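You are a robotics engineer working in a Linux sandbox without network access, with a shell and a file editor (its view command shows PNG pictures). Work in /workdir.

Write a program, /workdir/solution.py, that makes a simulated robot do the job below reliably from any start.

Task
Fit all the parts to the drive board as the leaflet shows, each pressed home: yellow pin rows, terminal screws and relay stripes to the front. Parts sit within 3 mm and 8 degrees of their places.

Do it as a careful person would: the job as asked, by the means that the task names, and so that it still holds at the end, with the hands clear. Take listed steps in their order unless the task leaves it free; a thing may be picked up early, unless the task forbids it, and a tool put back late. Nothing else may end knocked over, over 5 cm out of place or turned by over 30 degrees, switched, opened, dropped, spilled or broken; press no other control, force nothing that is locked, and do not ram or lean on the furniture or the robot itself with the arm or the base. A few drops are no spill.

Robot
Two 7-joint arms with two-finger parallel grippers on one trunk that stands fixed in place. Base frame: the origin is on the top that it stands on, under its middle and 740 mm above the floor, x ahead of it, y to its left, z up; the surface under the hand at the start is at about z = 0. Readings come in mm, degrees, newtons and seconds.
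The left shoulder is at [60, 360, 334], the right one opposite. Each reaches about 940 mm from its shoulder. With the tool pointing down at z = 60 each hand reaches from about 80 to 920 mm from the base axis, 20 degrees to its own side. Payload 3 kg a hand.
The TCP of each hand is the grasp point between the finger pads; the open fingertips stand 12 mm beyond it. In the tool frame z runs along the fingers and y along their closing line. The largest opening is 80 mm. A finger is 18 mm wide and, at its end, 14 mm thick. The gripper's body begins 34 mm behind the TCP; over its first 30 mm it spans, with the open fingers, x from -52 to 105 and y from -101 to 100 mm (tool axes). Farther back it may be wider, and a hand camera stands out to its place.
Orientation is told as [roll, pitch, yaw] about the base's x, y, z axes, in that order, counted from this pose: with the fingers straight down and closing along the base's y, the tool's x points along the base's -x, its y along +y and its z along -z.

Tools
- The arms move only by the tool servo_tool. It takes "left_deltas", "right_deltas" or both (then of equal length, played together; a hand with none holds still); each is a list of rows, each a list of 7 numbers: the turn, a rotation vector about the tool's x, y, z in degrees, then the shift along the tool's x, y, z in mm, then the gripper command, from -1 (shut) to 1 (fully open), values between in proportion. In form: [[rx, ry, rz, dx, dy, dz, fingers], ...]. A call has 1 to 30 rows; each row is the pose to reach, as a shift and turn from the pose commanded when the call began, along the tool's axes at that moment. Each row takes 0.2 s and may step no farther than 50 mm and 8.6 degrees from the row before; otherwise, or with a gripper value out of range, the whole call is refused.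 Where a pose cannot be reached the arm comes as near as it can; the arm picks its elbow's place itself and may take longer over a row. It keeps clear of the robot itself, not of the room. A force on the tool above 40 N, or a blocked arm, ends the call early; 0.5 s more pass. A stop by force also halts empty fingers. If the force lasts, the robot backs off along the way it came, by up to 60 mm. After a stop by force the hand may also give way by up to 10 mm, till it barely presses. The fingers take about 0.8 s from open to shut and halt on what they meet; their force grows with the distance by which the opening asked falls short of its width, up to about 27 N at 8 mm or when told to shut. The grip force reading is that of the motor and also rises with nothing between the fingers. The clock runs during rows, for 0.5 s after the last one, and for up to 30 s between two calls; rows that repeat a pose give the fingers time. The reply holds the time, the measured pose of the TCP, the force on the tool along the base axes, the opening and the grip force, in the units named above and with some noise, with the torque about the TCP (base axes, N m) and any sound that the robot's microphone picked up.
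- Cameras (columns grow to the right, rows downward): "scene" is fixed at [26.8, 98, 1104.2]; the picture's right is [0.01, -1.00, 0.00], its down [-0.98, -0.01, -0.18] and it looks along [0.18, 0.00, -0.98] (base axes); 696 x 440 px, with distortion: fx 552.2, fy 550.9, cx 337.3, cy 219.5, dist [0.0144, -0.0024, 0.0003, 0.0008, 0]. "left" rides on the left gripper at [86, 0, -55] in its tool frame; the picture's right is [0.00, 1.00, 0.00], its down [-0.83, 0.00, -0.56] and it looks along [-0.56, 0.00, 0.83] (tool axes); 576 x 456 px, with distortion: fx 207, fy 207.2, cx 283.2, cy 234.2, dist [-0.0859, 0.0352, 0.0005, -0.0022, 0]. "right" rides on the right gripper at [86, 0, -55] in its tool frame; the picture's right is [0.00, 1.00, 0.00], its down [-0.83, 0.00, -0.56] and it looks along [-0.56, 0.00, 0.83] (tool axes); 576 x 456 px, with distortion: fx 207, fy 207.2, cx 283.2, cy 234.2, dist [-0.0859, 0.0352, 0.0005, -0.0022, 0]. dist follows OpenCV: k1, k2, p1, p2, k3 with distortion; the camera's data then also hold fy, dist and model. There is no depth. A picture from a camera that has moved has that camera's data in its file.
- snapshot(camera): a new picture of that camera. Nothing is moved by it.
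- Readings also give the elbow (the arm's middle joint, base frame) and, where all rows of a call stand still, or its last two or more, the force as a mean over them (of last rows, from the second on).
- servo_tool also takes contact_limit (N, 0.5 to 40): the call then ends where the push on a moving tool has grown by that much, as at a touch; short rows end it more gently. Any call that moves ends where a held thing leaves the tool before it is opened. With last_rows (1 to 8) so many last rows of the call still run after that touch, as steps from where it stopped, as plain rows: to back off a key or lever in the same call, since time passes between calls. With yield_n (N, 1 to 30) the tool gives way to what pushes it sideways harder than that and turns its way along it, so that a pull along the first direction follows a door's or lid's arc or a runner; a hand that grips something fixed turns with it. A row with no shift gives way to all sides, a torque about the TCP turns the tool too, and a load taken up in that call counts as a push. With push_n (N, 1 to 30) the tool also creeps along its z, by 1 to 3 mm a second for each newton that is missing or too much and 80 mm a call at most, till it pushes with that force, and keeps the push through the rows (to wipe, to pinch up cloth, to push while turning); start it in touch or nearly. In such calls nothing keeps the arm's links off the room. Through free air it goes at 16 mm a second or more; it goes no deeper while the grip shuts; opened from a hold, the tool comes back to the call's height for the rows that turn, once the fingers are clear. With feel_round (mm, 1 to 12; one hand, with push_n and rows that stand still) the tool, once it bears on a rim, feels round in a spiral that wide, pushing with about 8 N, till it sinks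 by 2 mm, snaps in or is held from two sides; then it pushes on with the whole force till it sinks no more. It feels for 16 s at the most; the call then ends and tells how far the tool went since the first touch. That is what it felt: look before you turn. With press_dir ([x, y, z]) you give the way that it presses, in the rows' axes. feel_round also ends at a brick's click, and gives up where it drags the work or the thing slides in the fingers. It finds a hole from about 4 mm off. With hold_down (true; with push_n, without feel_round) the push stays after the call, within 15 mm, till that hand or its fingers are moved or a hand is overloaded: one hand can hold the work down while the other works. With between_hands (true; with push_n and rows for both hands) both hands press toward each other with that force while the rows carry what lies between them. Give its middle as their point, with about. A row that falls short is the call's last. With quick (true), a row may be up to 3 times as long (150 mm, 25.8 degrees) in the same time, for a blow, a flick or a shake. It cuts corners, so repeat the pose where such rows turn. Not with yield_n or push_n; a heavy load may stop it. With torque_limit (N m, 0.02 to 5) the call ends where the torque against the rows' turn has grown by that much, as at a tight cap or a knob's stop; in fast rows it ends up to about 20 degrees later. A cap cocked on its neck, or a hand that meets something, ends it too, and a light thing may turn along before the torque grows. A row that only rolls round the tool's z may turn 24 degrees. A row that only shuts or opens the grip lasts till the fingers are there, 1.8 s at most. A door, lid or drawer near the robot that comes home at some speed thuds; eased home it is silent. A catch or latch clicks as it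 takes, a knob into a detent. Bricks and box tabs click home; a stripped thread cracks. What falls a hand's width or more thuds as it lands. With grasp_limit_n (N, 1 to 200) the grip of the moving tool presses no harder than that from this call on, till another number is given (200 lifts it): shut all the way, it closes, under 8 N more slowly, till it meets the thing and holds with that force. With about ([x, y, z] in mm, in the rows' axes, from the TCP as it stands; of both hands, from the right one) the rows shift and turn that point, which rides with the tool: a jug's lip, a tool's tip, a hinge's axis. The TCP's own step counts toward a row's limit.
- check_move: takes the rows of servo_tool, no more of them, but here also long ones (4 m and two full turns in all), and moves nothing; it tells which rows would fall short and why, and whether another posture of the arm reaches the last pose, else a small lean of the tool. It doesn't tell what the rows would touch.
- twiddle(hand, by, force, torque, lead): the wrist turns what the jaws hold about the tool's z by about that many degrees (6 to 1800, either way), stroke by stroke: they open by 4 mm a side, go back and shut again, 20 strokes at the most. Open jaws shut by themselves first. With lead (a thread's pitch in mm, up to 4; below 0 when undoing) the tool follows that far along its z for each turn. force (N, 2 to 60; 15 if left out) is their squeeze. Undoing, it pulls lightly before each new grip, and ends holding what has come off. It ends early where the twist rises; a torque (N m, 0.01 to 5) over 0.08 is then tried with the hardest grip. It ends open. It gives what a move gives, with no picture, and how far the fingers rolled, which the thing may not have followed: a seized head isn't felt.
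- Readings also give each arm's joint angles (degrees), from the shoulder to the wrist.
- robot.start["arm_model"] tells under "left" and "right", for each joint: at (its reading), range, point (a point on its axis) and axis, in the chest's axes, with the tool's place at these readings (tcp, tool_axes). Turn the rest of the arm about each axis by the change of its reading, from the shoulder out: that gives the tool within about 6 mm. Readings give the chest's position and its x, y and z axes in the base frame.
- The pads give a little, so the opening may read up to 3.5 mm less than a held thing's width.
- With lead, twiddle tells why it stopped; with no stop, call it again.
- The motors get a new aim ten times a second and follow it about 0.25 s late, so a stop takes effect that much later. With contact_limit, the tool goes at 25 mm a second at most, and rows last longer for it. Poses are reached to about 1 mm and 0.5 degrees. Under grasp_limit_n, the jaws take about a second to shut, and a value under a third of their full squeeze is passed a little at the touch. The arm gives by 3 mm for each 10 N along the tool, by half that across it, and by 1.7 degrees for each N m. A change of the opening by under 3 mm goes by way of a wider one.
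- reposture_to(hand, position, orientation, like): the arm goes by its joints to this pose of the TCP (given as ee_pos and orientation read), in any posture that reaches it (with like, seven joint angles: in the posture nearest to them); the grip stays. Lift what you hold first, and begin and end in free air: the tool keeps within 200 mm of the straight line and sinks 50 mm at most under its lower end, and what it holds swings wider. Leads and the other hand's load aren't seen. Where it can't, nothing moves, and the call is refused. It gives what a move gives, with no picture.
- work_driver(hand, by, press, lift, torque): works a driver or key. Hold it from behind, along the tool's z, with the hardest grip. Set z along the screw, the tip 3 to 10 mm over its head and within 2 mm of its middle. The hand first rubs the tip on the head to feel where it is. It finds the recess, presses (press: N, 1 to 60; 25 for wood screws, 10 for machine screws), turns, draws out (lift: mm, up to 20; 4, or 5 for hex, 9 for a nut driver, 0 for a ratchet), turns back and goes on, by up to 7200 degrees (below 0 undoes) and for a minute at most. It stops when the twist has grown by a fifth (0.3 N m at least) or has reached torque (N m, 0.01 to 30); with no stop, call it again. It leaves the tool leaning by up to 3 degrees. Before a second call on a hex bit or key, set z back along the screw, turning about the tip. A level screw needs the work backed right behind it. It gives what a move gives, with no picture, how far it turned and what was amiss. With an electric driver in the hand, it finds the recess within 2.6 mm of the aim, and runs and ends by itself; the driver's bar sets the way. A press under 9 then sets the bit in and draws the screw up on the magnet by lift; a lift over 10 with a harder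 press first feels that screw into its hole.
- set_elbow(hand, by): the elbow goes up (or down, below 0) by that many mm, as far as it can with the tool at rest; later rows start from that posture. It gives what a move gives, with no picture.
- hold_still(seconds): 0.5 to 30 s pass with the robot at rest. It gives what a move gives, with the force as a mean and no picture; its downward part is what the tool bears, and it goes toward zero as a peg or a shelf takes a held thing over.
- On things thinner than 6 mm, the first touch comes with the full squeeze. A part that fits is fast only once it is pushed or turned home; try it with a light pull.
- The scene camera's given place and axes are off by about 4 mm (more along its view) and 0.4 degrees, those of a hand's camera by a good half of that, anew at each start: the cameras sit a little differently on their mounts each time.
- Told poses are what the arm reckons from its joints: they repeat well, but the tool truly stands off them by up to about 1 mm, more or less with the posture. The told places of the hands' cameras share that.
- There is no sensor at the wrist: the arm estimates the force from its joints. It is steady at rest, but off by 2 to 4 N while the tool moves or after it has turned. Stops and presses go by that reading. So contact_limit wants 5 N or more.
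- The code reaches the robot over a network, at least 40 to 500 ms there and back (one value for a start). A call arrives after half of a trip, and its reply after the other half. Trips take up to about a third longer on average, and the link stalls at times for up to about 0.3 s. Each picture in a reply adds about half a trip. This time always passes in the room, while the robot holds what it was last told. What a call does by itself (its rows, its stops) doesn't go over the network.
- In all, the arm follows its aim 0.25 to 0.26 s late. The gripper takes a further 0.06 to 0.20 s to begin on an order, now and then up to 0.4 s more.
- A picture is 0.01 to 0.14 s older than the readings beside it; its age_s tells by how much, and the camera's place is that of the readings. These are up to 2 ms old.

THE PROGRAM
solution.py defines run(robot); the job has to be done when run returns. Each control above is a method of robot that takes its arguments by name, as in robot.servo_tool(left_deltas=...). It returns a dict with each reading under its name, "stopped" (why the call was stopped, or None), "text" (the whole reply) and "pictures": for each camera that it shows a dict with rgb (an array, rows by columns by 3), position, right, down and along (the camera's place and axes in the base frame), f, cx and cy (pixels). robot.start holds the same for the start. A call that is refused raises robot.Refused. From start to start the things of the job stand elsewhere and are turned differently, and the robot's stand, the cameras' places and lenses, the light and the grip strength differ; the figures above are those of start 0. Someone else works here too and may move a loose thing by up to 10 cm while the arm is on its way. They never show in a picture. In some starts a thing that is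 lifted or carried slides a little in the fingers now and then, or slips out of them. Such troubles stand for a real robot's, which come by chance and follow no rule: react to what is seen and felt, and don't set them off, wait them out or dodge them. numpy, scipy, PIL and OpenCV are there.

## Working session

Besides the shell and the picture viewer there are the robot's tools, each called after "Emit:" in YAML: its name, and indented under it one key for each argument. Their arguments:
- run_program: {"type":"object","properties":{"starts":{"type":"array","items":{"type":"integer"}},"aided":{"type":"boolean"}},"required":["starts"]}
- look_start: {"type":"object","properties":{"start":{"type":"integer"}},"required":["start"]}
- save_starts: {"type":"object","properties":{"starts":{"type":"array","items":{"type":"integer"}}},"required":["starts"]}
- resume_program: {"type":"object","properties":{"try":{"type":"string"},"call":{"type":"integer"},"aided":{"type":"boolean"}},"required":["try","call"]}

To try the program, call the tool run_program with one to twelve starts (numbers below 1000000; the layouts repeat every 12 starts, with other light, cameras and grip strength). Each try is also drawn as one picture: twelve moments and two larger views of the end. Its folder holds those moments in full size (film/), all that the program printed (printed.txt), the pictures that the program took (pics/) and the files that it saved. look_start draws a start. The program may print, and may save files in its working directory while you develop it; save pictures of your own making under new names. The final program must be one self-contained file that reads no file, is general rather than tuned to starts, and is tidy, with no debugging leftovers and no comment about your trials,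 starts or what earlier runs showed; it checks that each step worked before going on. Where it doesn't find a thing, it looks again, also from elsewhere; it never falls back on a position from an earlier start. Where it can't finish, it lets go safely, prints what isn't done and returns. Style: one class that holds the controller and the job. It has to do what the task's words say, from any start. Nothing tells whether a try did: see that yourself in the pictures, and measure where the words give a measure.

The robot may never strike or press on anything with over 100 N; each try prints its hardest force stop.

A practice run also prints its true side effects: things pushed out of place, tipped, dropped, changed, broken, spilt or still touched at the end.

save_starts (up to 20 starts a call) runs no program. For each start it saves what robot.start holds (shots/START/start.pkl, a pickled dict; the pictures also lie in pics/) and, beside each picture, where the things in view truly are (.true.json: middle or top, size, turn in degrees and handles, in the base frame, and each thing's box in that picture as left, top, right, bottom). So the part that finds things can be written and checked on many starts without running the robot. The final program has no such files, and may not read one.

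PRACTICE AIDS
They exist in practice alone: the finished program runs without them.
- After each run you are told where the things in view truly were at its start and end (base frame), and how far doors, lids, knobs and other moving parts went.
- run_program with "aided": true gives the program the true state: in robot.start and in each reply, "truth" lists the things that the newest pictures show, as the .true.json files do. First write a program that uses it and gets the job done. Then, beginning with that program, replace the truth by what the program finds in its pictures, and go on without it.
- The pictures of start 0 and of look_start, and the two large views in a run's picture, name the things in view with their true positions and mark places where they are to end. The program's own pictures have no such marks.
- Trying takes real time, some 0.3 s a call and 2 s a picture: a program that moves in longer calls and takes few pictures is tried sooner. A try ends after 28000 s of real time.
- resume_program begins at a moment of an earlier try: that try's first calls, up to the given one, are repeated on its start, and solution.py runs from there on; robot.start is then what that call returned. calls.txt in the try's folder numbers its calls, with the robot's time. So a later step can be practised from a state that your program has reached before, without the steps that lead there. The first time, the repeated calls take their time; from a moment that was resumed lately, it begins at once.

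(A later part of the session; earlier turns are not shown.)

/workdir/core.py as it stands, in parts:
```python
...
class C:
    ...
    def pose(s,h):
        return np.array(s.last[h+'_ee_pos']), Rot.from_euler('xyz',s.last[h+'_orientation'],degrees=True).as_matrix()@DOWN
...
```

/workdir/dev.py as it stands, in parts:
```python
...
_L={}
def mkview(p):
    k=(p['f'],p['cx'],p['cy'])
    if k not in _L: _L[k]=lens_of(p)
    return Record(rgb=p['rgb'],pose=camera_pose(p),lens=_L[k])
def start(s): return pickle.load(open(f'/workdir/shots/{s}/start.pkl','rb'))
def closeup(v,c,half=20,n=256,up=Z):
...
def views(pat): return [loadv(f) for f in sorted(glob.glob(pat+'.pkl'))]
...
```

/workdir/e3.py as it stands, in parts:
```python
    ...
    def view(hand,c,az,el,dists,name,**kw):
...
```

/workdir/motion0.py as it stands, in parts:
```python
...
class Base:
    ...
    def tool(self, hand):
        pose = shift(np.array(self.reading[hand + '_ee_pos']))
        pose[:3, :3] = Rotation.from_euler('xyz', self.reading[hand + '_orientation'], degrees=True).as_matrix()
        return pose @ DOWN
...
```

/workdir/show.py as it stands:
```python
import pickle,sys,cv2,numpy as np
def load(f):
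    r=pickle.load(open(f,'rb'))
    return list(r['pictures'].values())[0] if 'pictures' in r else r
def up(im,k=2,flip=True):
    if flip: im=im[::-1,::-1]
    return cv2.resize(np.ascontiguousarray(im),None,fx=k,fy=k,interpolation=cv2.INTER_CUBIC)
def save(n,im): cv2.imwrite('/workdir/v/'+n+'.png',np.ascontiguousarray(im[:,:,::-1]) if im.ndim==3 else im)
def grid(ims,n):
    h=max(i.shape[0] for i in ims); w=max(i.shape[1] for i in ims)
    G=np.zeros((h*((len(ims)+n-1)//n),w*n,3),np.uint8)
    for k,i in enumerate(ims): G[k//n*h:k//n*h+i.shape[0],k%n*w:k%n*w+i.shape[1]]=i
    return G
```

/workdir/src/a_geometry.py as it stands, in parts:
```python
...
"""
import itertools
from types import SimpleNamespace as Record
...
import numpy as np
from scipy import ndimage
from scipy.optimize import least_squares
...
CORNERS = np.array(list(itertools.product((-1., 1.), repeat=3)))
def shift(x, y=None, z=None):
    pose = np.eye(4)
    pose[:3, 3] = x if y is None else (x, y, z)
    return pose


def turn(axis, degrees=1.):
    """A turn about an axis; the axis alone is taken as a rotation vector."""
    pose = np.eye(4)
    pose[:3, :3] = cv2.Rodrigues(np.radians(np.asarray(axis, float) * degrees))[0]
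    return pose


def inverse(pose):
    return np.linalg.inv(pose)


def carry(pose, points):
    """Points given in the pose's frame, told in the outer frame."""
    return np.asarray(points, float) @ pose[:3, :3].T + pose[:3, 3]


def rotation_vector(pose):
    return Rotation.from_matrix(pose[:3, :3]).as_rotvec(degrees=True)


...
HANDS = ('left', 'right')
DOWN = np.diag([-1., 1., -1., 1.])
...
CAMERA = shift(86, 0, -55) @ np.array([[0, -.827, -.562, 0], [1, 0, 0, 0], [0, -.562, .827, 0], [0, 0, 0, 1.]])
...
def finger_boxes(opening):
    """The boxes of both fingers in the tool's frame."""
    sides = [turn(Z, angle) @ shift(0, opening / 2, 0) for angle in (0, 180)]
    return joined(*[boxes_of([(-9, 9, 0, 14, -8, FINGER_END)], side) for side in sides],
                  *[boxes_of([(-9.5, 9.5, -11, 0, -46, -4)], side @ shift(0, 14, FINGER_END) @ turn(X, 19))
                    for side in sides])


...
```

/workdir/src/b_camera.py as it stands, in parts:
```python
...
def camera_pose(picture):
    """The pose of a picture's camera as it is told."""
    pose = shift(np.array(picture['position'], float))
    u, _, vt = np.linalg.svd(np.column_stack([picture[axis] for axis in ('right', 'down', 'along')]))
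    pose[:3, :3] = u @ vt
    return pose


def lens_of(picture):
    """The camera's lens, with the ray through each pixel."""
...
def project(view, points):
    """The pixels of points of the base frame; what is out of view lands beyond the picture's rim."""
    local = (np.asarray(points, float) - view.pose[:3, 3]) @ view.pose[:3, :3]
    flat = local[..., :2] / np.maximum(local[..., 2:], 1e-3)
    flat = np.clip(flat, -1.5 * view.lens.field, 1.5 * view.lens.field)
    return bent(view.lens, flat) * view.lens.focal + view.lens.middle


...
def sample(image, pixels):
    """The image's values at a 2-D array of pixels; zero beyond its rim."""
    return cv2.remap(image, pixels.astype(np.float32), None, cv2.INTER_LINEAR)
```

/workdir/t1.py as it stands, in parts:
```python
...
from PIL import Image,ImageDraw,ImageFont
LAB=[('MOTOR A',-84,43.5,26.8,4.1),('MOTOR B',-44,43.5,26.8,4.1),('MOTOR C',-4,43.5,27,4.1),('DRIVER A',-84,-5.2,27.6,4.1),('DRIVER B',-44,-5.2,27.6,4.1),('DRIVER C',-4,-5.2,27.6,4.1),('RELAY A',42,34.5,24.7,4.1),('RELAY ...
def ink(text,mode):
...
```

Emit:
run_program:
  starts: [1,2,0]
  aided: true

```text
start 1: the program ran to its end; ended at 181 s after 83 calls; force stops 0; side effects: none; picture: runs/010_start1/film.png
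truly, at the start (base frame, mm): blue processor module middle [431.0, 295.0, 7.0], turned -100.0 degrees; purple gyro module middle [352.0, 391.0, 19.0], turned 164.0 degrees; white radio module middle [416.0, 85.0, 9.0], turned -12.0 degrees; red driver module middle [455.0, 416.0, 11.0], turned 18.0 degrees; green terminal plug middle [138.0, 27.0, 10.0], turned -34.0 degrees; red driver module middle [398.0, 517.0, 11.0], turned -117.0 degrees; green terminal plug middle [397.0, -133.0, 10.0], turned 74.0 degrees; red driver module middle [454.0, 485.0, 11.0], turned 167.0 degrees; green terminal plug middle [281.0, -264.0, 10.0], turned -93.0 degrees; orange terminal plug middle [264.0, -222.0, 10.0], turned 16.0 degrees; black relay middle [390.0, 7.0, 24.0], turned -13.0 degrees; black relay middle [323.0, -108.0, 23.0], turned 86.0 degrees; red blade fuse middle [141.0, 94.0, 2.0], turned 47.0 degrees; blue blade fuse middle [408.0, -96.0, 2.0], turned 79.0 degrees; yellow blade fuse middle [434.0, 183.0, 2.0], turned -115.0 degrees; leaflet middle [587.0, 79.0, 133.0], turned -95.0 degrees
truly, at the end (base frame, mm): blue processor module middle [431.0, 295.0, 7.0], turned -100.0 degrees; purple gyro module middle [352.0, 391.0, 19.0], turned 164.0 degrees; white radio module middle [416.0, 85.0, 9.0], turned -12.0 degrees; red driver module middle [328.0, 224.0, 35.0], turned -90.0 degrees; green terminal plug middle [138.0, 27.0, 10.0], turned -34.0 degrees; red driver module middle [398.0, 517.0, 11.0], turned -117.0 degrees; green terminal plug middle [397.0, -133.0, 10.0], turned 74.0 degrees; red driver module middle [454.0, 485.0, 11.0], turned 167.0 degrees; green terminal plug middle [281.0, -264.0, 10.0], turned -93.0 degrees; orange terminal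 plug middle [264.0, -222.0, 10.0], turned 16.0 degrees; black relay middle [390.0, 7.0, 24.0], turned -13.0 degrees; black relay middle [323.0, -108.0, 23.0], turned 86.0 degrees; red blade fuse middle [141.0, 94.0, 2.0], turned 47.0 degrees; blue blade fuse middle [408.0, -96.0, 2.0], turned 79.0 degrees; yellow blade fuse middle [434.0, 183.0, 2.0], turned -115.0 degrees; module pad middle [283.0, 387.0, 7.0], turned -95.0 degrees

start 2: the program ran to its end; ended at 176 s after 83 calls; force stops 0; side effects: none; picture: runs/010_start2/film.png
truly, at the start (base frame, mm): blue processor module middle [398.0, 294.0, 10.0], turned -22.0 degrees; purple gyro module middle [246.0, 453.0, 19.0], turned 159.0 degrees; white radio module middle [193.0, 300.0, 6.0], turned 138.0 degrees; red driver module middle [440.0, 379.0, 8.0], turned 133.0 degrees; green terminal plug middle [478.0, -123.0, 10.0], turned 10.0 degrees; red driver module middle [421.0, 474.0, 11.0], turned -36.0 degrees; green terminal plug middle [221.0, -270.0, 10.0], turned -49.0 degrees; red driver module middle [336.0, 522.0, 11.0], turned 9.0 degrees; green terminal plug middle [83.0, -65.0, 10.0], turned 7.0 degrees; orange terminal plug middle [449.0, 62.0, 10.0], turned -92.0 degrees; black relay middle [398.0, -25.0, 12.0], turned 1.0 degrees; black relay middle [382.0, -132.0, 23.0], turned 89.0 degrees; red blade fuse middle [461.0, 21.0, 2.0], turned -50.0 degrees; blue blade fuse middle [412.0, 191.0, 6.0], turned 10.0 degrees; yellow blade fuse middle [287.0, -14.0, 2.0], turned 40.0 degrees; module pad middle [320.0, 402.0, 7.0], turned -90.0 degrees
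truly, at the end (base frame, mm): blue processor module middle [398.0, 294.0, 10.0], turned -22.0 degrees; purple gyro module middle [246.0, 453.0, 19.0], turned 159.0 degrees; white radio module middle [193.0, 300.0, 6.0], turned 138.0 degrees; red driver module middle [440.0, 379.0, 8.0], turned 133.0 degrees; green terminal plug middle [374.0, 144.0, 32.0], turned -91.0 degrees; red driver module middle [421.0, 474.0, 11.0], turned -36.0 degrees; green terminal plug middle [221.0, -270.0, 10.0], turned -49.0 degrees; red driver module middle [336.0, 522.0, 11.0], turned 9.0 degrees; green terminal plug middle [83.0, -65.0, 10.0], turned 7.0 degrees; orange terminal plug middle [449.0, 62.0, 10.0], turned -92.0 degrees; black relay middle [398.0, -25.0, 12.0], turned 1.0 degrees; black relay middle [382.0, -132.0, 23.0], turned 89.0 degrees; red blade fuse middle [461.0, 21.0, 2.0], turned -50.0 degrees; blue blade fuse middle [412.0, 191.0, 6.0], turned 10.0 degrees; yellow blade fuse middle [287.0, -14.0, 2.0], turned 40.0 degrees; leaflet middle [605.0, 187.0, 133.0], turned -86.0 degrees

start 0: the program crashed; ended at 4 s after 2 calls; force stops 0; side effects: none; picture: runs/010_start0/film.png
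truly, at the start (base frame, mm): blue processor module middle [225.0, 228.0, 20.0], turned -19.0 degrees; purple gyro module middle [417.0, 501.0, 5.0], turned 83.0 degrees; white radio module middle [194.0, 424.0, 6.0], turned -70.0 degrees; red driver module middle [445.0, 360.0, 11.0], turned 20.0 degrees; green terminal plug middle [214.0, 157.0, 6.0], turned 84.0 degrees; red driver module middle [442.0, 452.0, 11.0], turned -8.0 degrees; green terminal plug middle [256.0, -167.0, 10.0], turned -68.0 degrees; red driver module middle [418.0, 19.0, 11.0], turned 131.0 degrees; green terminal plug middle [149.0, 106.0, 10.0], turned 160.0 degrees; orange terminal plug middle [185.0, -167.0, 10.0], turned 58.0 degrees; black relay middle [428.0, -65.0, 23.0], turned -90.0 degrees; black relay middle [426.0, -244.0, 18.0], turned -82.0 degrees; red blade fuse middle [290.0, -275.0, 2.0], turned 140.0 degrees; blue blade fuse middle [475.0, -54.0, 2.0], turned -94.0 degrees; yellow blade fuse middle [417.0, 45.0, 2.0], turned 43.0 degrees; leaflet middle [584.0, 209.0, 133.0], turned -87.0 degrees
truly, at the end (base frame, mm): blue processor module middle [225.0, 228.0, 20.0], turned -19.0 degrees; purple gyro module middle [417.0, 501.0, 5.0], turned 83.0 degrees; white radio module middle [194.0, 424.0, 6.0], turned -70.0 degrees; red driver module middle [445.0, 360.0, 11.0], turned 20.0 degrees; green terminal plug middle [214.0, 157.0, 6.0], turned 84.0 degrees; red driver module middle [442.0, 452.0, 11.0], turned -8.0 degrees; green terminal plug middle [256.0, -167.0, 10.0], turned -68.0 degrees; red driver module middle [418.0, 19.0, 11.0], turned 131.0 degrees; green terminal plug middle [149.0, 106.0, 10.0], turned 160.0 degrees; orange terminal plug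 middle [185.0, -167.0, 10.0], turned 58.0 degrees; black relay middle [428.0, -65.0, 23.0], turned -90.0 degrees; black relay middle [426.0, -244.0, 18.0], turned -82.0 degrees; red blade fuse middle [290.0, -275.0, 2.0], turned 140.0 degrees; blue blade fuse middle [475.0, -54.0, 2.0], turned -94.0 degrees; yellow blade fuse middle [417.0, 45.0, 2.0], turned 43.0 degrees
Traceback (most recent call last):
  File "solution.py", line 431, in run
    _,g,q,q2=best
    ^^^^^^^^
TypeError: cannot unpack non-iterable NoneType object
```

```bash
cd /workdir && for s in 1 2 0; do grep -E "^(ROW|TRUTH|REF|no r|PUSH)" runs/010_start$s/log.txt | cut -c1-260; done;  grep ERR runs/010_start1/log.txt runs/010_start0/log.txt -h
```

```text
ROW -2 -3:(-3.2 -1.5 -0.6)8 -2:(-2.4 -2.6 -2.8)1 -1:(-1.2 -0.0 -1.4)5 0:(-0.2 -0.3 -1.3)7 1:(0.9 -2.3 -3.4)1 2:(2.2 -1.3 -0.6)8 3:(2.7 -1.1 -0.6)8 14.7
ROW 2 -3:(-4.5 2.3 -3.2)0 -2:(-2.7 2.3 -3.2)1 -1:(-1.8 2.3 -2.8)0 0:(-1.2 2.2 -3.4)1 1:(0.1 2.2 -3.2)1 2:(0.5 2.3 -3.4)1 3:(1.8 2.3 -2.8)2 14.7
ROW -1 -3:(-3.8 -0.2 -0.5)12 -2:(-3.1 -0.5 -0.8)12 -1:(-1.8 -0.2 -1.6)7 0:(-0.5 -0.3 -1.4)5 1:(0.1 -0.2 -1.9)7 2:(0.7 -0.3 -1.2)7 3:(2.0 -0.6 -0.6)8 14.7
ROW 1 -3:(-4.2 1.0 -0.3)12 -2:(-2.7 2.2 -1.6)2 -1:(-1.5 0.1 -1.4)9 0:(-0.8 0.4 -1.6)5 1:(0.2 0.1 -1.7)7 2:(0.8 0.2 -1.6)8 3:(2.1 1.1 -0.6)11 14.7
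ROW 0 -3:(-4.1 0.6 -0.4)8 -2:(-3.0 0.8 -0.6)11 -1:(-1.8 0.1 -1.3)8 0:(-1.3 0.2 -1.6)7 1:(-0.2 0.2 -1.5)8 2:(0.6 0.3 -1.6)8 3:(1.6 0.8 -0.6)8 14.7
PUSH [-1.2   0.16 -1.8 ] [-6.3, -2.4, 8.5] 14.7 []
PUSH [-0.8  -0.07 -2.6 ] [-7.2, -3.3, 9.4] 14.7 []
PUSH [-0.7  -0.07 -3.1 ] [-7.5, -2.8, 10.6] 14.7 []
PUSH [-0.9   0.13 -4.9 ] [-7.5, -1.9, 9.2] 14.7 []
PUSH [-0.6   0.03 -5.9 ] [-7.7, -2.3, 9.3] 14.7 []
PUSH [-0.6   0.03 -6.1 ] [-7.9, -2.4, 11.6] 14.7 []
PUSH [-0.6   0.03 -6.1 ] [-8.5, -2.6, 15.8] 14.7 []
PUSH [-0.56  0.03 -6.1 ] [-9.1, -2.7, 19.5] 14.7 []
PUSH [-0.53  0.03 -6.1 ] [-9.9, -2.7, 22.9] 14.7 []
PUSH [-0.53  0.03 -6.1 ] [-10.4, -2.9, 26.6] 14.7 []
PUSH [-0.53  0.03 -6.1 ] [-11.1, -3.2, 30.1] 14.7 []
TRUTH [328.  224.   48.3] [{'name': 'red driver module', 'centre': [328.0, 225.0, 35.0], 'size': [21.0, 15.0, 22.0], 'yaw': -90.0, 'tilt': 2, 'foot_top_z': [24.0, 47.0]}]
TRUTH [{'name': 'red driver module', 'centre': [328.0, 224.0, 35.0], 'size': [21.0, 15.0, 22.0], 'yaw': -90.0, 'tilt': 2, 'foot_top_z': [24.0, 47.0]}]
ROW -2 -3:(-3.2 -1.7 -0.1)5 -2:(-2.3 -2.1 -0.1)4 -1:(-0.3 -0.4 -0.8)4 0:(-0.0 -1.3 -1.0)3 1:(0.7 -0.2 -1.6)0 2:(2.3 -0.3 -1.5)2 3:(2.5 -1.5 -0.8)3 11.6
ROW 2 -3:(-3.2 2.4 -0.1)5 -2:(-2.1 2.2 -0.1)5 -1:(-1.5 1.7 -0.1)7 0:(0.2 2.2 -0.3)7 1:(0.7 1.9 -0.4)5 2:(1.8 2.4 -0.1)6 3:(2.5 2.1 -0.2)5 11.6
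ROW -1 -3:(-3.2 -1.1 0.0)4 -2:(-2.7 -1.7 -0.2)6 -1:(-0.1 -0.3 -1.1)5 0:(-0.0 -0.3 -1.1)2 1:(0.8 -0.2 -1.7)3 2:(1.8 -0.4 -1.5)4 3:(2.1 -0.4 -1.3)3 11.6
ROW 1 -3:(-3.2 0.8 -0.1)5 -2:(-2.2 1.2 -0.2)6 -1:(-1.5 0.7 -0.3)5 0:(-0.1 0.0 -1.2)6 1:(0.7 -0.2 -1.9)2 2:(1.7 -0.1 -1.9)1 3:(2.1 -0.1 -1.6)3 11.6
ROW 0 -3:(-2.7 -0.0 0.1)4 -2:(-2.1 -0.1 -0.2)5 -1:(-0.4 -0.1 -0.9)6 0:(-0.2 0.1 -1.1)5 1:(0.8 -0.0 -1.8)2 2:(1.7 -0.1 -1.8)3 3:(2.1 -0.1 -1.4)2 11.6
PUSH [-0.1  -0.02 -1.3 ] [4.3, -0.7, 7.1] 11.6 []
PUSH [ 0.2  -0.12 -1.6 ] [3.8, -1.1, 9.3] 11.6 []
PUSH [ 0.64 -0.12 -2.9 ] [2.0, -0.9, 8.1] 11.6 []
PUSH [ 0.64 -0.12 -3.1 ] [2.1, -1.0, 7.7] 11.6 []
PUSH [ 0.7  -0.12 -3.6 ] [0.5, 0.3, 9.6] 11.6 []
PUSH [ 0.7  -0.12 -3.8 ] [0.3, 0.6, 9.7] 11.6 []
PUSH [ 0.7  -0.12 -6.  ] [-0.6, 0.7, 10.0] 11.6 []
PUSH [ 0.74 -0.12 -7.3 ] [0.0, -1.0, 10.2] 11.6 []
PUSH [ 0.7  -0.22 -8.1 ] [-0.1, 0.4, 11.8] 11.6 []
PUSH [ 0.7  -0.22 -8.1 ] [-0.3, 0.0, 13.4] 11.6 []
PUSH [ 0.7  -0.18 -8.2 ] [-0.6, -0.9, 15.8] 11.6 []
PUSH [ 0.7  -0.18 -8.2 ] [-0.8, -1.7, 18.2] 11.6 []
TRUTH [374.  144.   51.5] [{'name': 'green terminal plug', 'centre': [374.0, 144.0, 32.0], 'size': [15.0, 12.0, 20.0], 'yaw': -91.0, 'tilt': 0, 'foot_top_z': [22.0, 42.0]}]
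TRUTH [{'name': 'green terminal plug', 'centre': [374.0, 144.0, 32.0], 'size': [15.0, 12.0, 20.0], 'yaw': -91.0, 'tilt': 0, 'foot_top_z': [22.0, 42.0]}]
ERR [ 1.01 -1.06  5.12] [-0.11 -0.44  0.18] [-0.03  0.1   0.1 ]
ERR [ 0.84 -4.29  2.89] [ 0.55 -0.16 -0.12] [-0.03  0.1   0.1 ]
ERR [10.43  7.58 -5.63] [ 0.22  0.17 -0.09] [-0.06  0.19  0.  ]
ERR [-10.12  -4.99   0.33] [-0.05  0.05  0.28] [-0.03  0.1   0.1 ]
ERR [-18.6   -1.75  -9.97] [ 0.75 -0.6   0.05] [0.  0.  0.1]
ERR [-1.46 -1.09 -0.63] [ 0.21 -0.61  0.48] [-0.03  0.1   0.1 ]
ERR [ 0.82  2.09 -0.26] [ 0.19 -0.59 -0.06] [-0.03  0.1   0.1 ]
ERR [ 2.73 -1.33  0.7 ] [ 0.25 -0.26  0.34] [-0.03  0.1   0.1 ]
ERR [ 1.81  0.19 -1.49] [ 0.35 -0.15  0.22] [-0.03  0.1   0.1 ]
ERR [-1.84 -0.92  0.44] [-0.01 -0.34 -0.12] [-0.03  0.1   0.1 ]
ERR [-0.3  -0.06 -0.05] [ 0.29 -0.37 -0.07] [-0.03  0.1   0.1 ]
ERR [0.16 0.06 0.11] [ 0.13 -0.44 -0.18] [-0.03  0.1   0.1 ]
ERR [-0.2  -0.04  0.24] [ 0.33 -0.5   0.39] [-0.03  0.1   0.1 ]
ERR [ 0.45 -0.38  0.45] [-0.12 -0.12 -0.06] [-0.03  0.1   0.1 ]
```

```bash
cd /workdir
cat > t2.py <<'E'
from dev import *
save('a',grid([cv2.resize(start(s)['pictures']['scene']['rgb'],(600,380),interpolation=cv2.INTER_AREA) for s in range(12)],3))
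E
python3 t2.py
```

```text
(no output)
```

View /workdir/v/a.png

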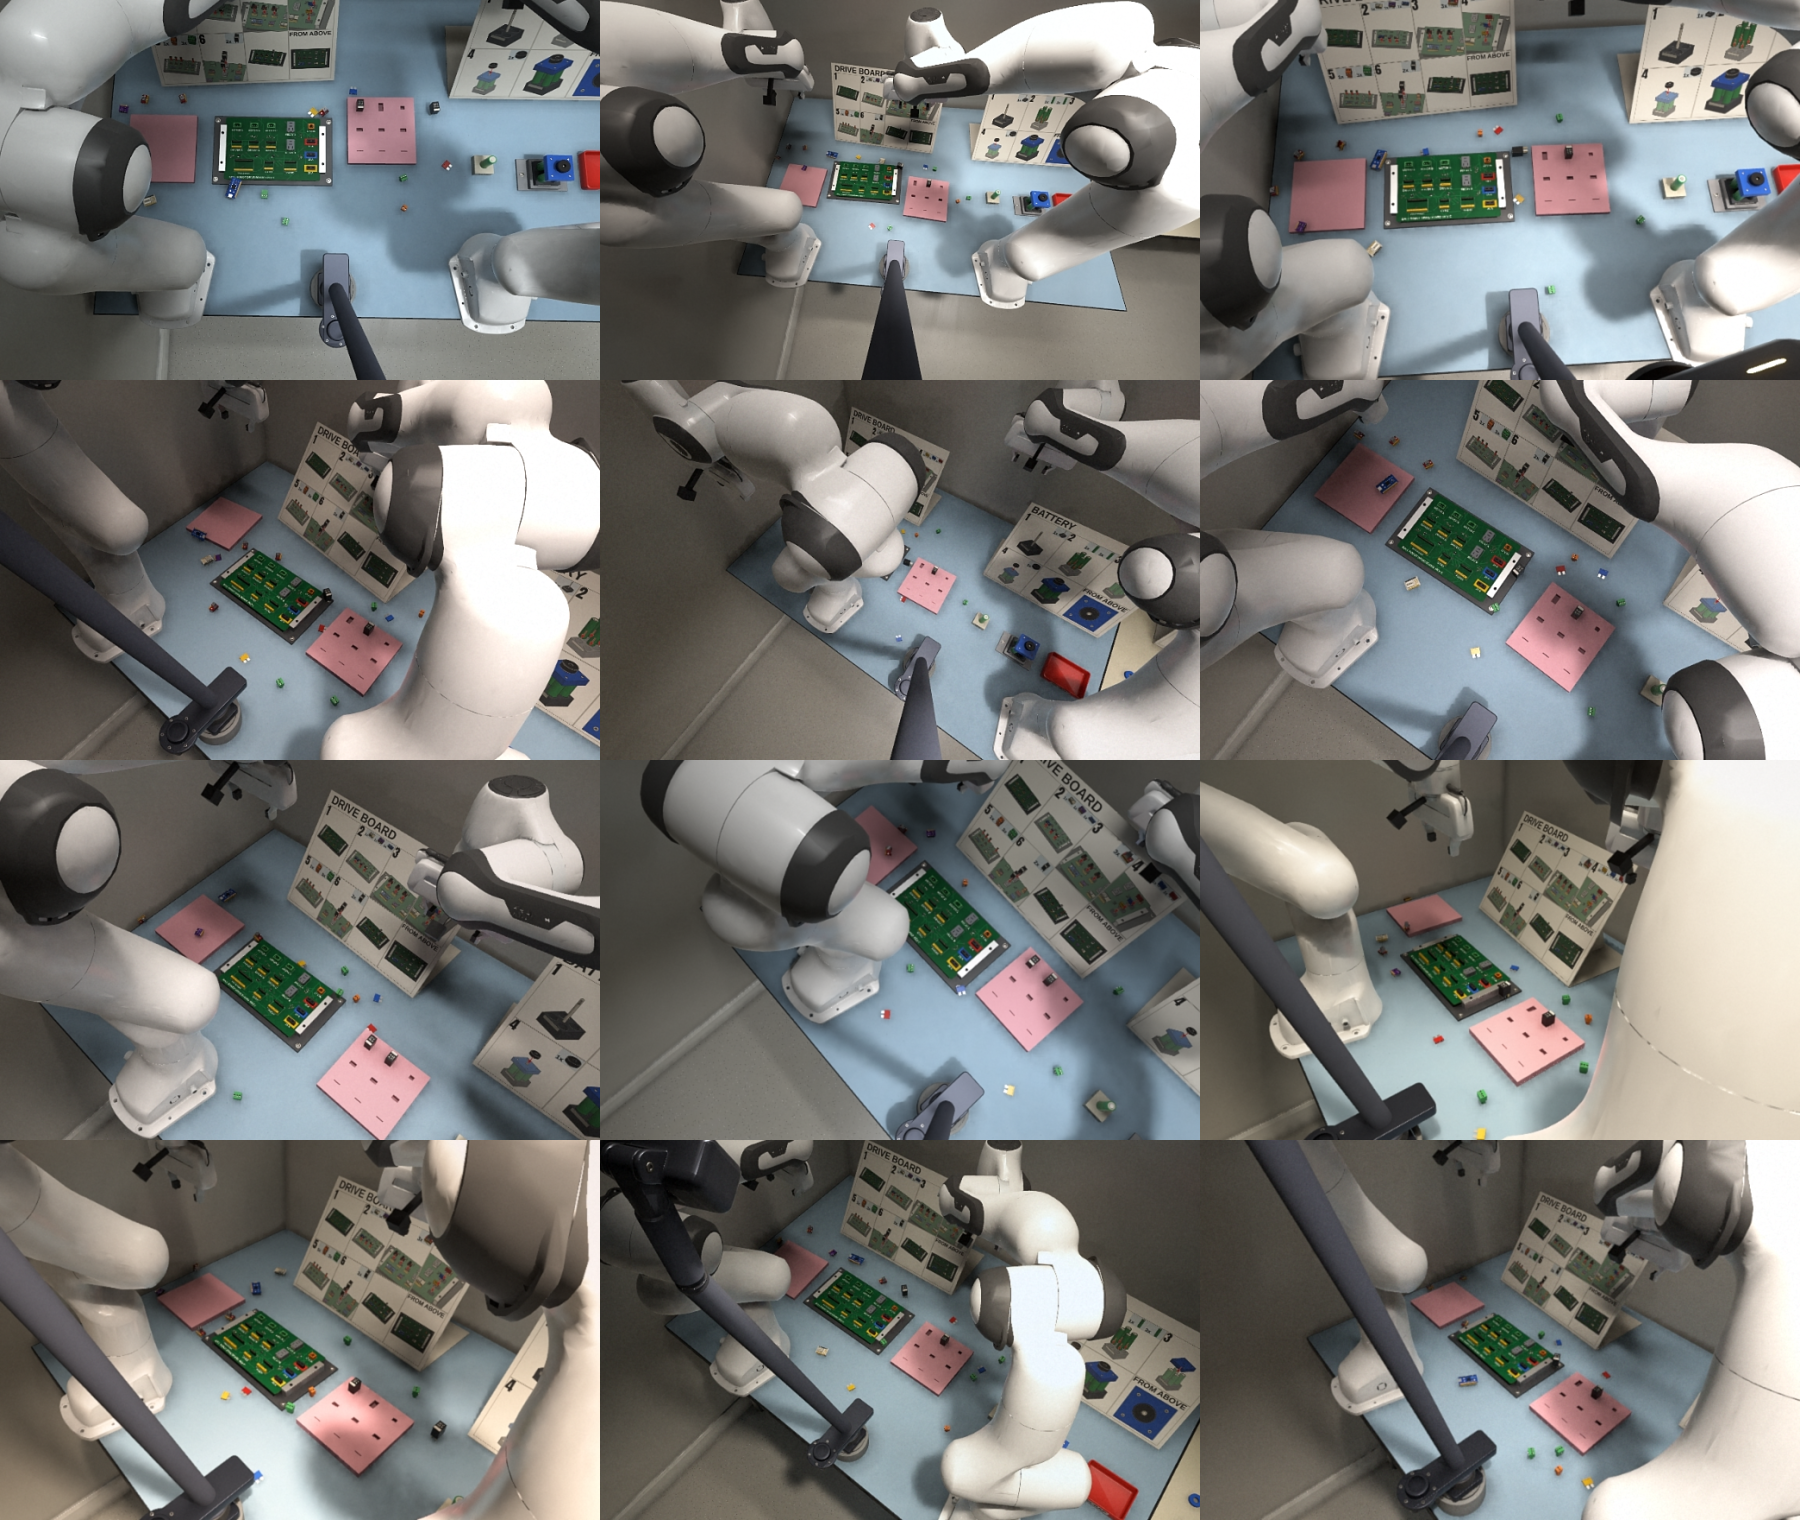

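```bash
cd /workdir && cat > t2.py <<'E'
from dev import *
for s in (0,1,3,4,7,9,16,32):
    r=start(s)
    for h in HANDS[:1]:
        T=shift(np.array(r[h+'_ee_pos'])); T[:3,:3]=Rotation.from_euler('xyz',r[h+'_orientation'],degrees=True).as_matrix(); T=T@DOWN
        p=r['pictures'][h]; M=inverse(CAMERA)@inverse(T)@camera_pose(p); print(s,h,M[:3,3],rotation_vector(M),p['f'],p['rgb'].shape,p.get('model'),r['pictures']['scene'].get('model'),r['chest position'],r['chest axes'][0])
for pat in ('runs/008_start12/right','runs/008_start3/left','runs/008_start6/left'):
    V=views(pat+'_*')
    D=np.array([np.r_[v.pose[:3,3]-(v.tool@CAMERA)[:3,3],rotation_vector(inverse(v.tool@CAMERA)@v.pose)] for v in V]); print(D.mean(0),D.std(0),abs(D-D.mean(0)).max(0))
E
python3 t2.py; for p in 6/left 3/right 3/left; do python3 -c "import pickle;c=pickle.load(open('runs/008_start$p.cal','rb'));print(c['z'],c['b'])"; done
```

```text
0 left [-0.35  0.58  1.3 ] [0.01 0.02 0.07] 207.0 (456, 576, 3) radial radial [0.0, 0.0, 334.1] [1.0, 0.0004, 0.0]
1 left [-0.35  0.7   1.81] [-0.   -0.04 -0.  ] 207.0 (456, 576, 3) radial radial [-0.1, -0.2, 334.0] [1.0, 0.0004, 0.0]
3 left [0.25 0.18 1.33] [-0.05  0.07 -0.01] 207.0 (456, 576, 3) radial radial [-0.2, -0.0, 334.1] [1.0, 0.0004, 0.0]
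4 left [-0.9   0.16  1.19] [ 0.   -0.05 -0.04] 207.0 (456, 576, 3) radial radial [0.0, -0.0, 334.0] [1.0, 0.0004, 0.0]
7 left [ 1.   -0.06  0.8 ] [-0.01  0.01 -0.08] 207.0 (456, 576, 3) radial radial [-0.0, 0.0, 334.0] [1.0, 0.0, 0.0]
9 left [-0.1  -1.25  0.24] [ 0.03 -0.02  0.05] 207.0 (456, 576, 3) radial radial [-0.1, 0.1, 334.0] [1.0, 0.0, 0.0]
16 left [-0.95 -0.34  1.4 ] [-0.   -0.05  0.1 ] 207.0 (456, 576, 3) radial radial [-0.0, -0.0, 334.0] [1.0, 0.0004, 0.0]
32 left [ 0.75 -0.02  1.26] [0.06 0.09 0.09] 207.0 (456, 576, 3) radial radial [0.1, 0.1, 334.1] [1.0, 0.0, 0.0]
[-0.94 -0.49 -1.51 -0.02  0.05 -0.02] [0.42 0.37 0.25 0.05 0.05 0.06] [0.93 0.92 0.64 0.15 0.16 0.15]
[ 0.86  0.19 -0.74 -0.    0.06 -0.03] [0.47 0.38 0.24 0.05 0.08 0.07] [1.43 0.79 0.76 0.13 0.23 0.13]
[-0.63  0.4  -0.67 -0.02  0.03  0.  ] [0.43 0.42 0.2  0.06 0.05 0.06] [0.93 1.03 0.55 0.13 0.13 0.14]
21.43018128751871 [-0.75063016  0.40740638 -0.38725859]
21.112500762857426 [-0.66623101 -0.17063086 -0.67097786]
21.848769539527012 [ 0.71417479  0.15304773 -0.6994255 ]
```

```bash
cd /workdir && cat > t2.py <<'E'
from dev import *
for pat in ('runs/008_start12/right','runs/008_start3/left','runs/008_start3/right','runs/008_start6/left'):
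    V=views(pat+'_*')
    A=np.concatenate([np.c_[v.tool[:3,:3],np.eye(3)] for v in V]); y=np.concatenate([v.pose[:3,3]-v.tool[:3,3] for v in V])
    b=np.linalg.lstsq(A,y,rcond=None)[0]; print(b,(A@b-y).reshape(-1,3).std(0),abs(A@b-y).max())
p=V[0].r['pictures']['left']; print({k:v for k,v in p.items() if k!='rgb'})
E
python3 t2.py
```

```text
[ 85.71   0.01 -54.49  -0.93  -0.5   -1.2 ] [0.22 0.19 0.2 ] 0.7790746722906974
[ 85.54   0.09 -54.79   0.71   0.15  -0.7 ] [0.31 0.23 0.2 ] 1.085536297150412
[ 85.78   0.01 -54.43  -0.67  -0.17  -0.67] [0.29 0.34 0.2 ] 0.9710269501286035
[ 85.61  -0.07 -54.52  -0.75   0.41  -0.39] [0.21 0.21 0.16] 0.5531708729572387
{'position': array([258.8, 411.9,  95.9]), 'right': array([0., 1., 0.]), 'down': array([ 0.67, -0.  ,  0.75]), 'along': array([ 0.75,  0.  , -0.67]), 'f': 207.0, 'cx': 283.2, 'cy': 234.2, 'fy': 207.2, 'dist': array([-0.09,  0.04,  0.  , -0.  ,  0.  ]), 'model': 'radial', 'age_s': 0.082}
```

```bash
cd /workdir && cat > t2.py <<'E'
from dev import *
for pat in ('runs/010_start1/j0','runs/010_start2/j0','runs/009_start2/j0','runs/009_start2/j1','runs/008_start6/left_brd','runs/008_start6/left_cal'):
    print(pat)
    for v in views(pat+'*'): print(v.name,v.pose[:3,3]-carry(v.tool,(85.66,0,-54.55)),v.tool[:3,3])
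E
python3 t2.py
```

```text
runs/010_start1/j0
j0_in [ 1.3  -0.06 -0.5 ] [328.  224.5  42.2]
j0_open [ 0.79 -0.39 -0.55] [455.5 415.7  18.4]
j0_out [ 1.3  -0.56 -0.6 ] [327.9 227.   92.1]
j0_over [ 0.94 -0.28 -0.35] [328.  224.2  49.5]
j0_probe [ 0.89 -0.27 -0.6 ] [328.1 225.2  46.7]
j0_shut [ 0.99 -0.29 -0.45] [455.2 415.6  18.3]
j0_up [ 1.42 -0.17 -0.55] [454.6 415.8  99. ]
runs/010_start2/j0
j0_in [-0.74 -0.64 -1.15] [373.9 143.3  43.3]
j0_open [-0.95 -0.78 -1.1 ] [ 478.2 -123.3   21.5]
j0_out [-0.75 -0.97 -1.2 ] [373.3 142.9  92.3]
j0_over [-0.49 -0.74 -1.15] [373.4 144.1  53. ]
j0_probe [-1.09 -0.55 -1.  ] [374.2 144.2  50.4]
j0_shut [-0.76 -0.77 -1.15] [ 478.1 -123.3   21.5]
j0_up [-0.35 -0.48 -0.9 ] [ 477.1 -123.6  101.1]
runs/009_start2/j0
j0_in [-1.   -0.46 -1.2 ] [374.5 144.6  42.3]
j0_open [-0.55 -0.63 -1.08] [ 234.2 -244.4   60. ]
j0_out [-0.7  -0.16 -1.  ] [374.4 143.6  91.6]
j0_over [-0.66 -1.05 -1.45] [373.4 145.1  53.4]
j0_probe [-0.8  -0.66 -1.05] [374. 144.  48.]
j0_shut [-0.55 -0.53 -1.18] [ 234.2 -244.5   60.1]
j0_up [-0.55 -0.53 -1.18] [ 234.2 -244.5   60.1]
runs/009_start2/j1
j1_in [-0.78 -0.7  -1.45] [325.7  99.1  45. ]
j1_open [-0.76 -0.59 -1.35] [ 381.8 -132.3   33. ]
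j1_out [-1.08 -0.5  -0.95] [325.9  98.9  94.7]
j1_over [-0.66 -0.65 -1.2 ] [329.3  98.1  61.7]
j1_probe [-0.46 -0.5  -1.4 ] [328.5  97.6  57. ]
j1_shut [-0.84 -0.49 -0.9 ] [ 382.1 -131.2   33. ]
j1_up [-0.95 -0.5  -1.4 ] [ 382.  -132.4  113.4]
runs/008_start6/left_brd
left_brd0 [-0.83  0.36 -0.34] [356.  411.3  64.2]
left_brd1 [-0.7   0.37 -0.34] [355.8 342.1  64.1]
left_brd2 [-0.7   0.57 -0.54] [356.  271.7  65. ]
left_brd3 [-0.9   0.27 -0.54] [396.3 272.1  64.1]
left_brd4 [-0.64  0.07 -0.47] [395.6 342.1  64.7]
left_brd5 [-0.14 -0.1  -0.17] [395.5 412.3  64.2]
left_brd6 [-0.75  0.41 -0.75] [426.5 412.1  36.2]
left_brd7 [-0.85  0.25 -0.35] [426.4 341.6  36.3]
left_brd8 [-0.84  0.14 -0.11] [426.5 272.   36.3]
runs/008_start6/left_cal
left_cal0 [-0.51  0.44 -0.5 ] [339.6 341.8 128.3]
left_cal1 [-1.    0.48 -0.21] [333.5 328.  128.3]
left_cal2 [-0.58  0.41 -0.5 ] [319.8 322.6 127.8]
left_cal3 [-0.92  0.05 -0.26] [337.7 301.  144.8]
left_cal4 [-0.59  0.41 -0.39] [302.9 300.6 144.4]
left_cal5 [-0.87  0.34 -0.28] [333.2 356.2 128.4]
left_cal6 [-0.74  0.63 -0.41] [320.2 361.3 128.7]
```

```bash
cd /workdir && sed -i 's/^CAMERA = shift(86, 0, -55) @ np.array(\(.*\))$/CAMERA = np.array([[0, -.827, -.562, 85.7], [1, 0, 0, 0], [0, -.562, .827, -54.6], [0, 0, 0, 1]])/' src/a_geometry.py && grep -n "^CAMERA" src/a_geometry.py && cat >> src/a_geometry.py <<'E'
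E
python3 - <<'E'
s=open('/workdir/src/a_geometry.py').read()
s=s.replace('''def inverse(pose):''','''def nudge(step):
    """The pose of a rotation vector and a shift, in that order."""
    return shift(step[3:6]) @ turn(step[:3])


def inverse(pose):''')
open('/workdir/src/a_geometry.py','w').write(s)
E
cat >> src/b_camera.py <<'E'


def in_sight(view, pixels):
    """Whether the pixels show the room, rather than the camera's own hand."""
    return sample(view.clear, pixels) > 0


def clear_of_hand(lens, opening):
    """The part of a hand camera's picture that its own hand leaves clear."""
    camera = Record(pose=CAMERA, lens=lens)
    clear = np.ones(lens.rays.shape[:2], np.uint8)
    rays = lens.rays @ CAMERA[:3, :3].T
    clear[rays[..., 2] < -.42 * rays[..., 0]] = 0
    for pose, half in zip(*finger_boxes(opening)):
        outline = project(camera, carry(pose, CORNERS * (half + 3.5))).astype(np.int32)
        cv2.fillConvexPoly(clear, cv2.convexHull(outline), 0)
    return clear


def plane(pose, half_width, half_height, step):
    """A grid of points about the pose's origin in its x-y plane, with y upward."""
    across, up = (np.arange(-int(half / step), int(half / step) + 1) * step for half in (half_width, half_height))
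    return pose[:3, 3] + across[:, None] * pose[:3, 0] - up[:, None, None] * pose[:3, 1]
E
cat > src/c_board.py <<'E'


# ---------------------------------------------------------------- the drive board
# Its frame lies in the middle of its face, with x to the right and y to the back.

BOARD_HEIGHT = 21.5
BOARD_HALF = (112, 75)
LABELS = (  # the print on the board: text, x, y, width, height
    ('MOTOR A', -84.3, 43.5, 26.5, 4.1), ('MOTOR B', -44.6, 43.5, 26.3, 4.1), ('MOTOR C', -4.3, 43.5, 26.7, 4.1),
    ('DRIVER A', -84.05, -5.1, 27.8, 4.1), ('DRIVER B', -44.3, -5., 27.6, 4.1), ('DRIVER C', -4.1, -4.9, 27.6, 4.1),
    ('RELAY A', 42.1, 34.7, 24.7, 4.1), ('RELAY B', 41.9, -9.2, 24.4, 4.1), ('12 V IN', 89.5, 43.6, 19.1, 4.1),
    ('10 A', 89.7, 6.95, 11.6, 4.1), ('15 A', 89.65, -24.95, 11.6, 4.1), ('20 A', 89.4, -56.9, 11.9, 4.1),
    ('PROCESSOR', -65.85, -59.6, 28.6, 3.2), ('GYRO', -8.2, -55.85, 17., 4.1), ('RADIO', 42.05, -57.1, 18., 4.1),
    ('BALL', -91.5, -69.35, 16., 4.6), ('ROBOT', -70.5, -69.3, 22., 4.6), ('DRIVE', -49., -69.25, 18.2, 4.6),
    ('BOARD', -26.6, -69.25, 22., 4.6), ('REV C', -2.65, -69.2, 18.5, 4.6))
PRINT_STEP = .33


@functools.cache
def print_of(text, width, height):
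    """A label as it looks from above."""
    sheet = Image.new('L', (700, 120))
    ImageDraw.Draw(sheet).text((10, 10), text, 255, ImageFont.load_default(72), stroke_width=2)
    ink = np.array(sheet.crop(sheet.getbbox()), np.float32)
    size, rim = np.array(ink.shape[::-1]), 30
    grid = plane(np.eye(4), width / 2 + 1, height / 2 + 1, PRINT_STEP)[..., :2] / (width, -height)
    return sample(cv2.GaussianBlur(np.pad(ink, rim), None, 4), grid * size + (size - 1) / 2 + rim)


def peak_of(scores):
    """The best score of a map and its offset from the middle (rightward, upward), between the cells."""
    row, column = np.add(np.unravel_index(scores[1:-1, 1:-1].argmax(), np.subtract(scores.shape, 2)), 1)
    before, best, after = np.transpose([scores[row, column - 1:column + 2], scores[row - 1:row + 2, column]])
    between = np.clip((before - after) / np.minimum(before - 2 * best + after, -1e-6) / 2, -1, 1)
    return best[0], ((column, row) + between - np.array(scores.shape[::-1]) // 2) * (1, -1)


def find_labels(view, board, reach):
    """The labels that a view shows near their places: their spots on the board and the rays to them."""
    found = []
    for text, x, y, width, height in LABELS:
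        pixels = project(view, plane(board @ shift(x, y, 0), width / 2 + 1 + reach, height / 2 + 1 + reach, PRINT_STEP))
        patch = sample(view.rgb, pixels)[..., 0].astype(np.float32)
        score, offset = peak_of(cv2.matchTemplate(patch, print_of(text, width, height), cv2.TM_CCOEFF_NORMED))
        spot = board @ shift(*(x, y) + offset * PRINT_STEP, 0)
        if score > .62 and in_sight(view, project(view, plane(spot, width / 2 + 2, 4, 2))).all():
            found.append(((x, y, 0), sample(view.lens.rays, project(view, spot[:3, 3])[None, None])[0, 0]))
    return found


def calibrate(views, board, frame, mount, reach):
    """Corrects an arm's frame and its camera's mount so that its views agree on the board's print.

    Returns both and the number of labels that agree.
    """
    found = [(view.told, *label) for view in views for label in find_labels(view, board, reach)]
    if not found:
        return frame, mount, 0
    told, spots, rays = (np.array(column) for column in zip(*found))
    doubt = np.array([.1, .1, 5, 30, 30, 2, .4, .4, .4, 3, 3, 3])

    def misses(x):
        cameras = nudge(x[:6]) @ inverse(board) @ told @ nudge(x[6:])
        local = np.einsum('nij,ni->nj', cameras[:, :3, :3], spots - cameras[:, :3, 3])
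        return local[:, :2] - rays[:, :2] * local[:, 2:]

    x = np.zeros(12)
    for spread in (reach / 2, 1., .3):
        x = least_squares(lambda x: np.r_[misses(x).ravel() / spread, x / doubt / 2], x, loss='cauchy').x
    agreed = (np.linalg.norm(misses(x), axis=1) < .8).sum()
    return board @ nudge(x[:6]) @ inverse(board), nudge(x[6:]), agreed
E
sed -i 's/^import itertools/import functools\nimport itertools/; s/^from scipy import ndimage/from PIL import Image, ImageDraw, ImageFont\nfrom scipy import ndimage/' src/a_geometry.py
python3 - <<'E'
s=open('/workdir/dev.py').read()
s=s.replace("    if k not in _L: _L[k]=lens_of(p)\n    return Record(rgb=p['rgb'],pose=camera_pose(p),lens=_L[k])","    if k not in _L:\n        _L[k]=lens_of(p); _L[k].clear=clear_of_hand(_L[k],80) if p['f']==207 else np.ones(p['rgb'].shape[:2],np.uint8)\n    return Record(rgb=p['rgb'],pose=camera_pose(p),told=camera_pose(p),lens=_L[k],clear=_L[k].clear)")
open('/workdir/dev.py','w').write(s)
E
cat > t3.py <<'E'
from dev import *
from collections import defaultdict
D=defaultdict(list)
for pat,cy in (('runs/008_start6/left',340),('runs/008_start3/right',140),('runs/008_start3/left',140),('runs/008_start12/right',140)):
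  for V in (views(pat+'_cal*'),views(pat+'_cal*')+views(pat+'_br*')):
    B=shift(326,cy-7,21.5)@turn(Z,-88); fr=mo=np.eye(4); t=time.time()
    for reach in (16,3):
        fr,mo,n=calibrate(V,B,fr,mo,reach)
        for v in V: v.pose=fr@v.told@mo
    T=inverse(fr)@B
    print(pat,len(V),n,T[:3,3],rotation_vector(T@turn(Z,90)),mo[:3,3],rotation_vector(mo),round(time.time()-t,1))
  for v in V:
      for s,r in find_labels(v,B,2):
          C=inverse(B)@v.pose; d=C[:3,:3]@r; D[s].append((C[:3,3]-d*C[2,3]/d[2])[:2])
  F=shift(320,cy,21.5)@turn(Z,-90)@inverse(B)@fr
  pickle.dump(dict(mount=mo,b=np.zeros(3),z=21.5,poses={v.name:F@v.told@mo for v in views(pat+'_*')}),open(pat+'.cal','wb'))
for l in LABELS:
    d=np.array(D[(l[1],l[2],0)]); print(l[0],len(d),np.median(d,0),d.std(0))
v=V[0]; save('a',(v.rgb*(.5+.5*v.clear[...,None])).astype(np.uint8))
E
python3 t3.py
```

```text
138:CAMERA = np.array([[0, -.827, -.562, 85.7], [1, 0, 0, 0], [0, -.562, .827, -54.6], [0, 0, 0, 1]])
runs/008_start6/left 7 105 [319.66 340.59  22.5 ] [ 0.02  0.07 -0.26] [-1.96 -0.67  1.27] [ 0.18 -0.09  0.35] 0.5
runs/008_start6/left 19 174 [319.59 340.67  21.47] [0.04 0.13 0.1 ] [-2.77 -0.88  2.06] [0.33 0.24 0.14] 1.0
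runs/008_start3/right 7 101 [319.3  139.87  21.89] [0.03 0.1  0.13] [ 0.06  2.44 -1.54] [-0.04  0.2   0.19] 0.5
runs/008_start3/right 21 190 [319.29 139.86  20.65] [ 0.08  0.07 -0.06] [ 0.02  1.32 -0.72] [-0.15  0.14  0.38] 1.5
runs/008_start3/left 7 111 [320.96 140.13  19.8 ] [0.01 0.02 0.32] [ 1.78 -0.89  0.13] [-0.04  0.11 -0.18] 0.6
runs/008_start3/left 21 205 [320.94 140.15  21.17] [0.02 0.03 0.03] [ 1.88  0.18 -0.99] [ 0.   -0.01  0.07] 1.2
runs/008_start12/right 7 115 [318.78 139.06  18.95] [-0.02  0.07  0.23] [-0.54 -0.69 -6.44] [-0.01  0.42 -0.26] 0.5
runs/008_start12/right 7 115 [318.78 139.06  18.95] [-0.02  0.07  0.23] [-0.54 -0.69 -6.44] [-0.01  0.42 -0.26] 0.5
MOTOR A 48 [-84.33  43.61] [0.31 0.25]
MOTOR B 56 [-44.58  43.55] [0.42 0.24]
MOTOR C 58 [-4.35 43.64] [0.34 0.25]
DRIVER A 33 [-84.02  -5.  ] [0.27 0.23]
DRIVER B 37 [-44.35  -4.94] [0.26 0.21]
DRIVER C 37 [-4.1 -4.9] [0.22 0.15]
RELAY A 50 [42.03 34.73] [0.37 0.24]
RELAY B 40 [41.93 -9.21] [0.22 0.16]
12 V IN 48 [89.47 43.57] [0.45 0.34]
10 A 34 [89.67  6.97] [0.27 0.21]
15 A 38 [ 89.7  -25.01] [0.22 0.15]
20 A 20 [ 89.56 -56.98] [0.16 0.2 ]
PROCESSOR 12 [-65.85 -59.82] [0.55 0.11]
GYRO 25 [ -8.17 -55.98] [0.54 0.22]
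RADIO 23 [ 42.1  -57.18] [0.36 0.26]
BALL 22 [-91.44 -69.34] [0.15 0.14]
ROBOT 26 [-70.49 -69.34] [0.16 0.14]
DRIVE 31 [-48.96 -69.32] [0.14 0.13]
BOARD 32 [-26.64 -69.3 ] [0.21 0.12]
REV C 33 [ -2.7  -69.25] [0.31 0.2 ]
```

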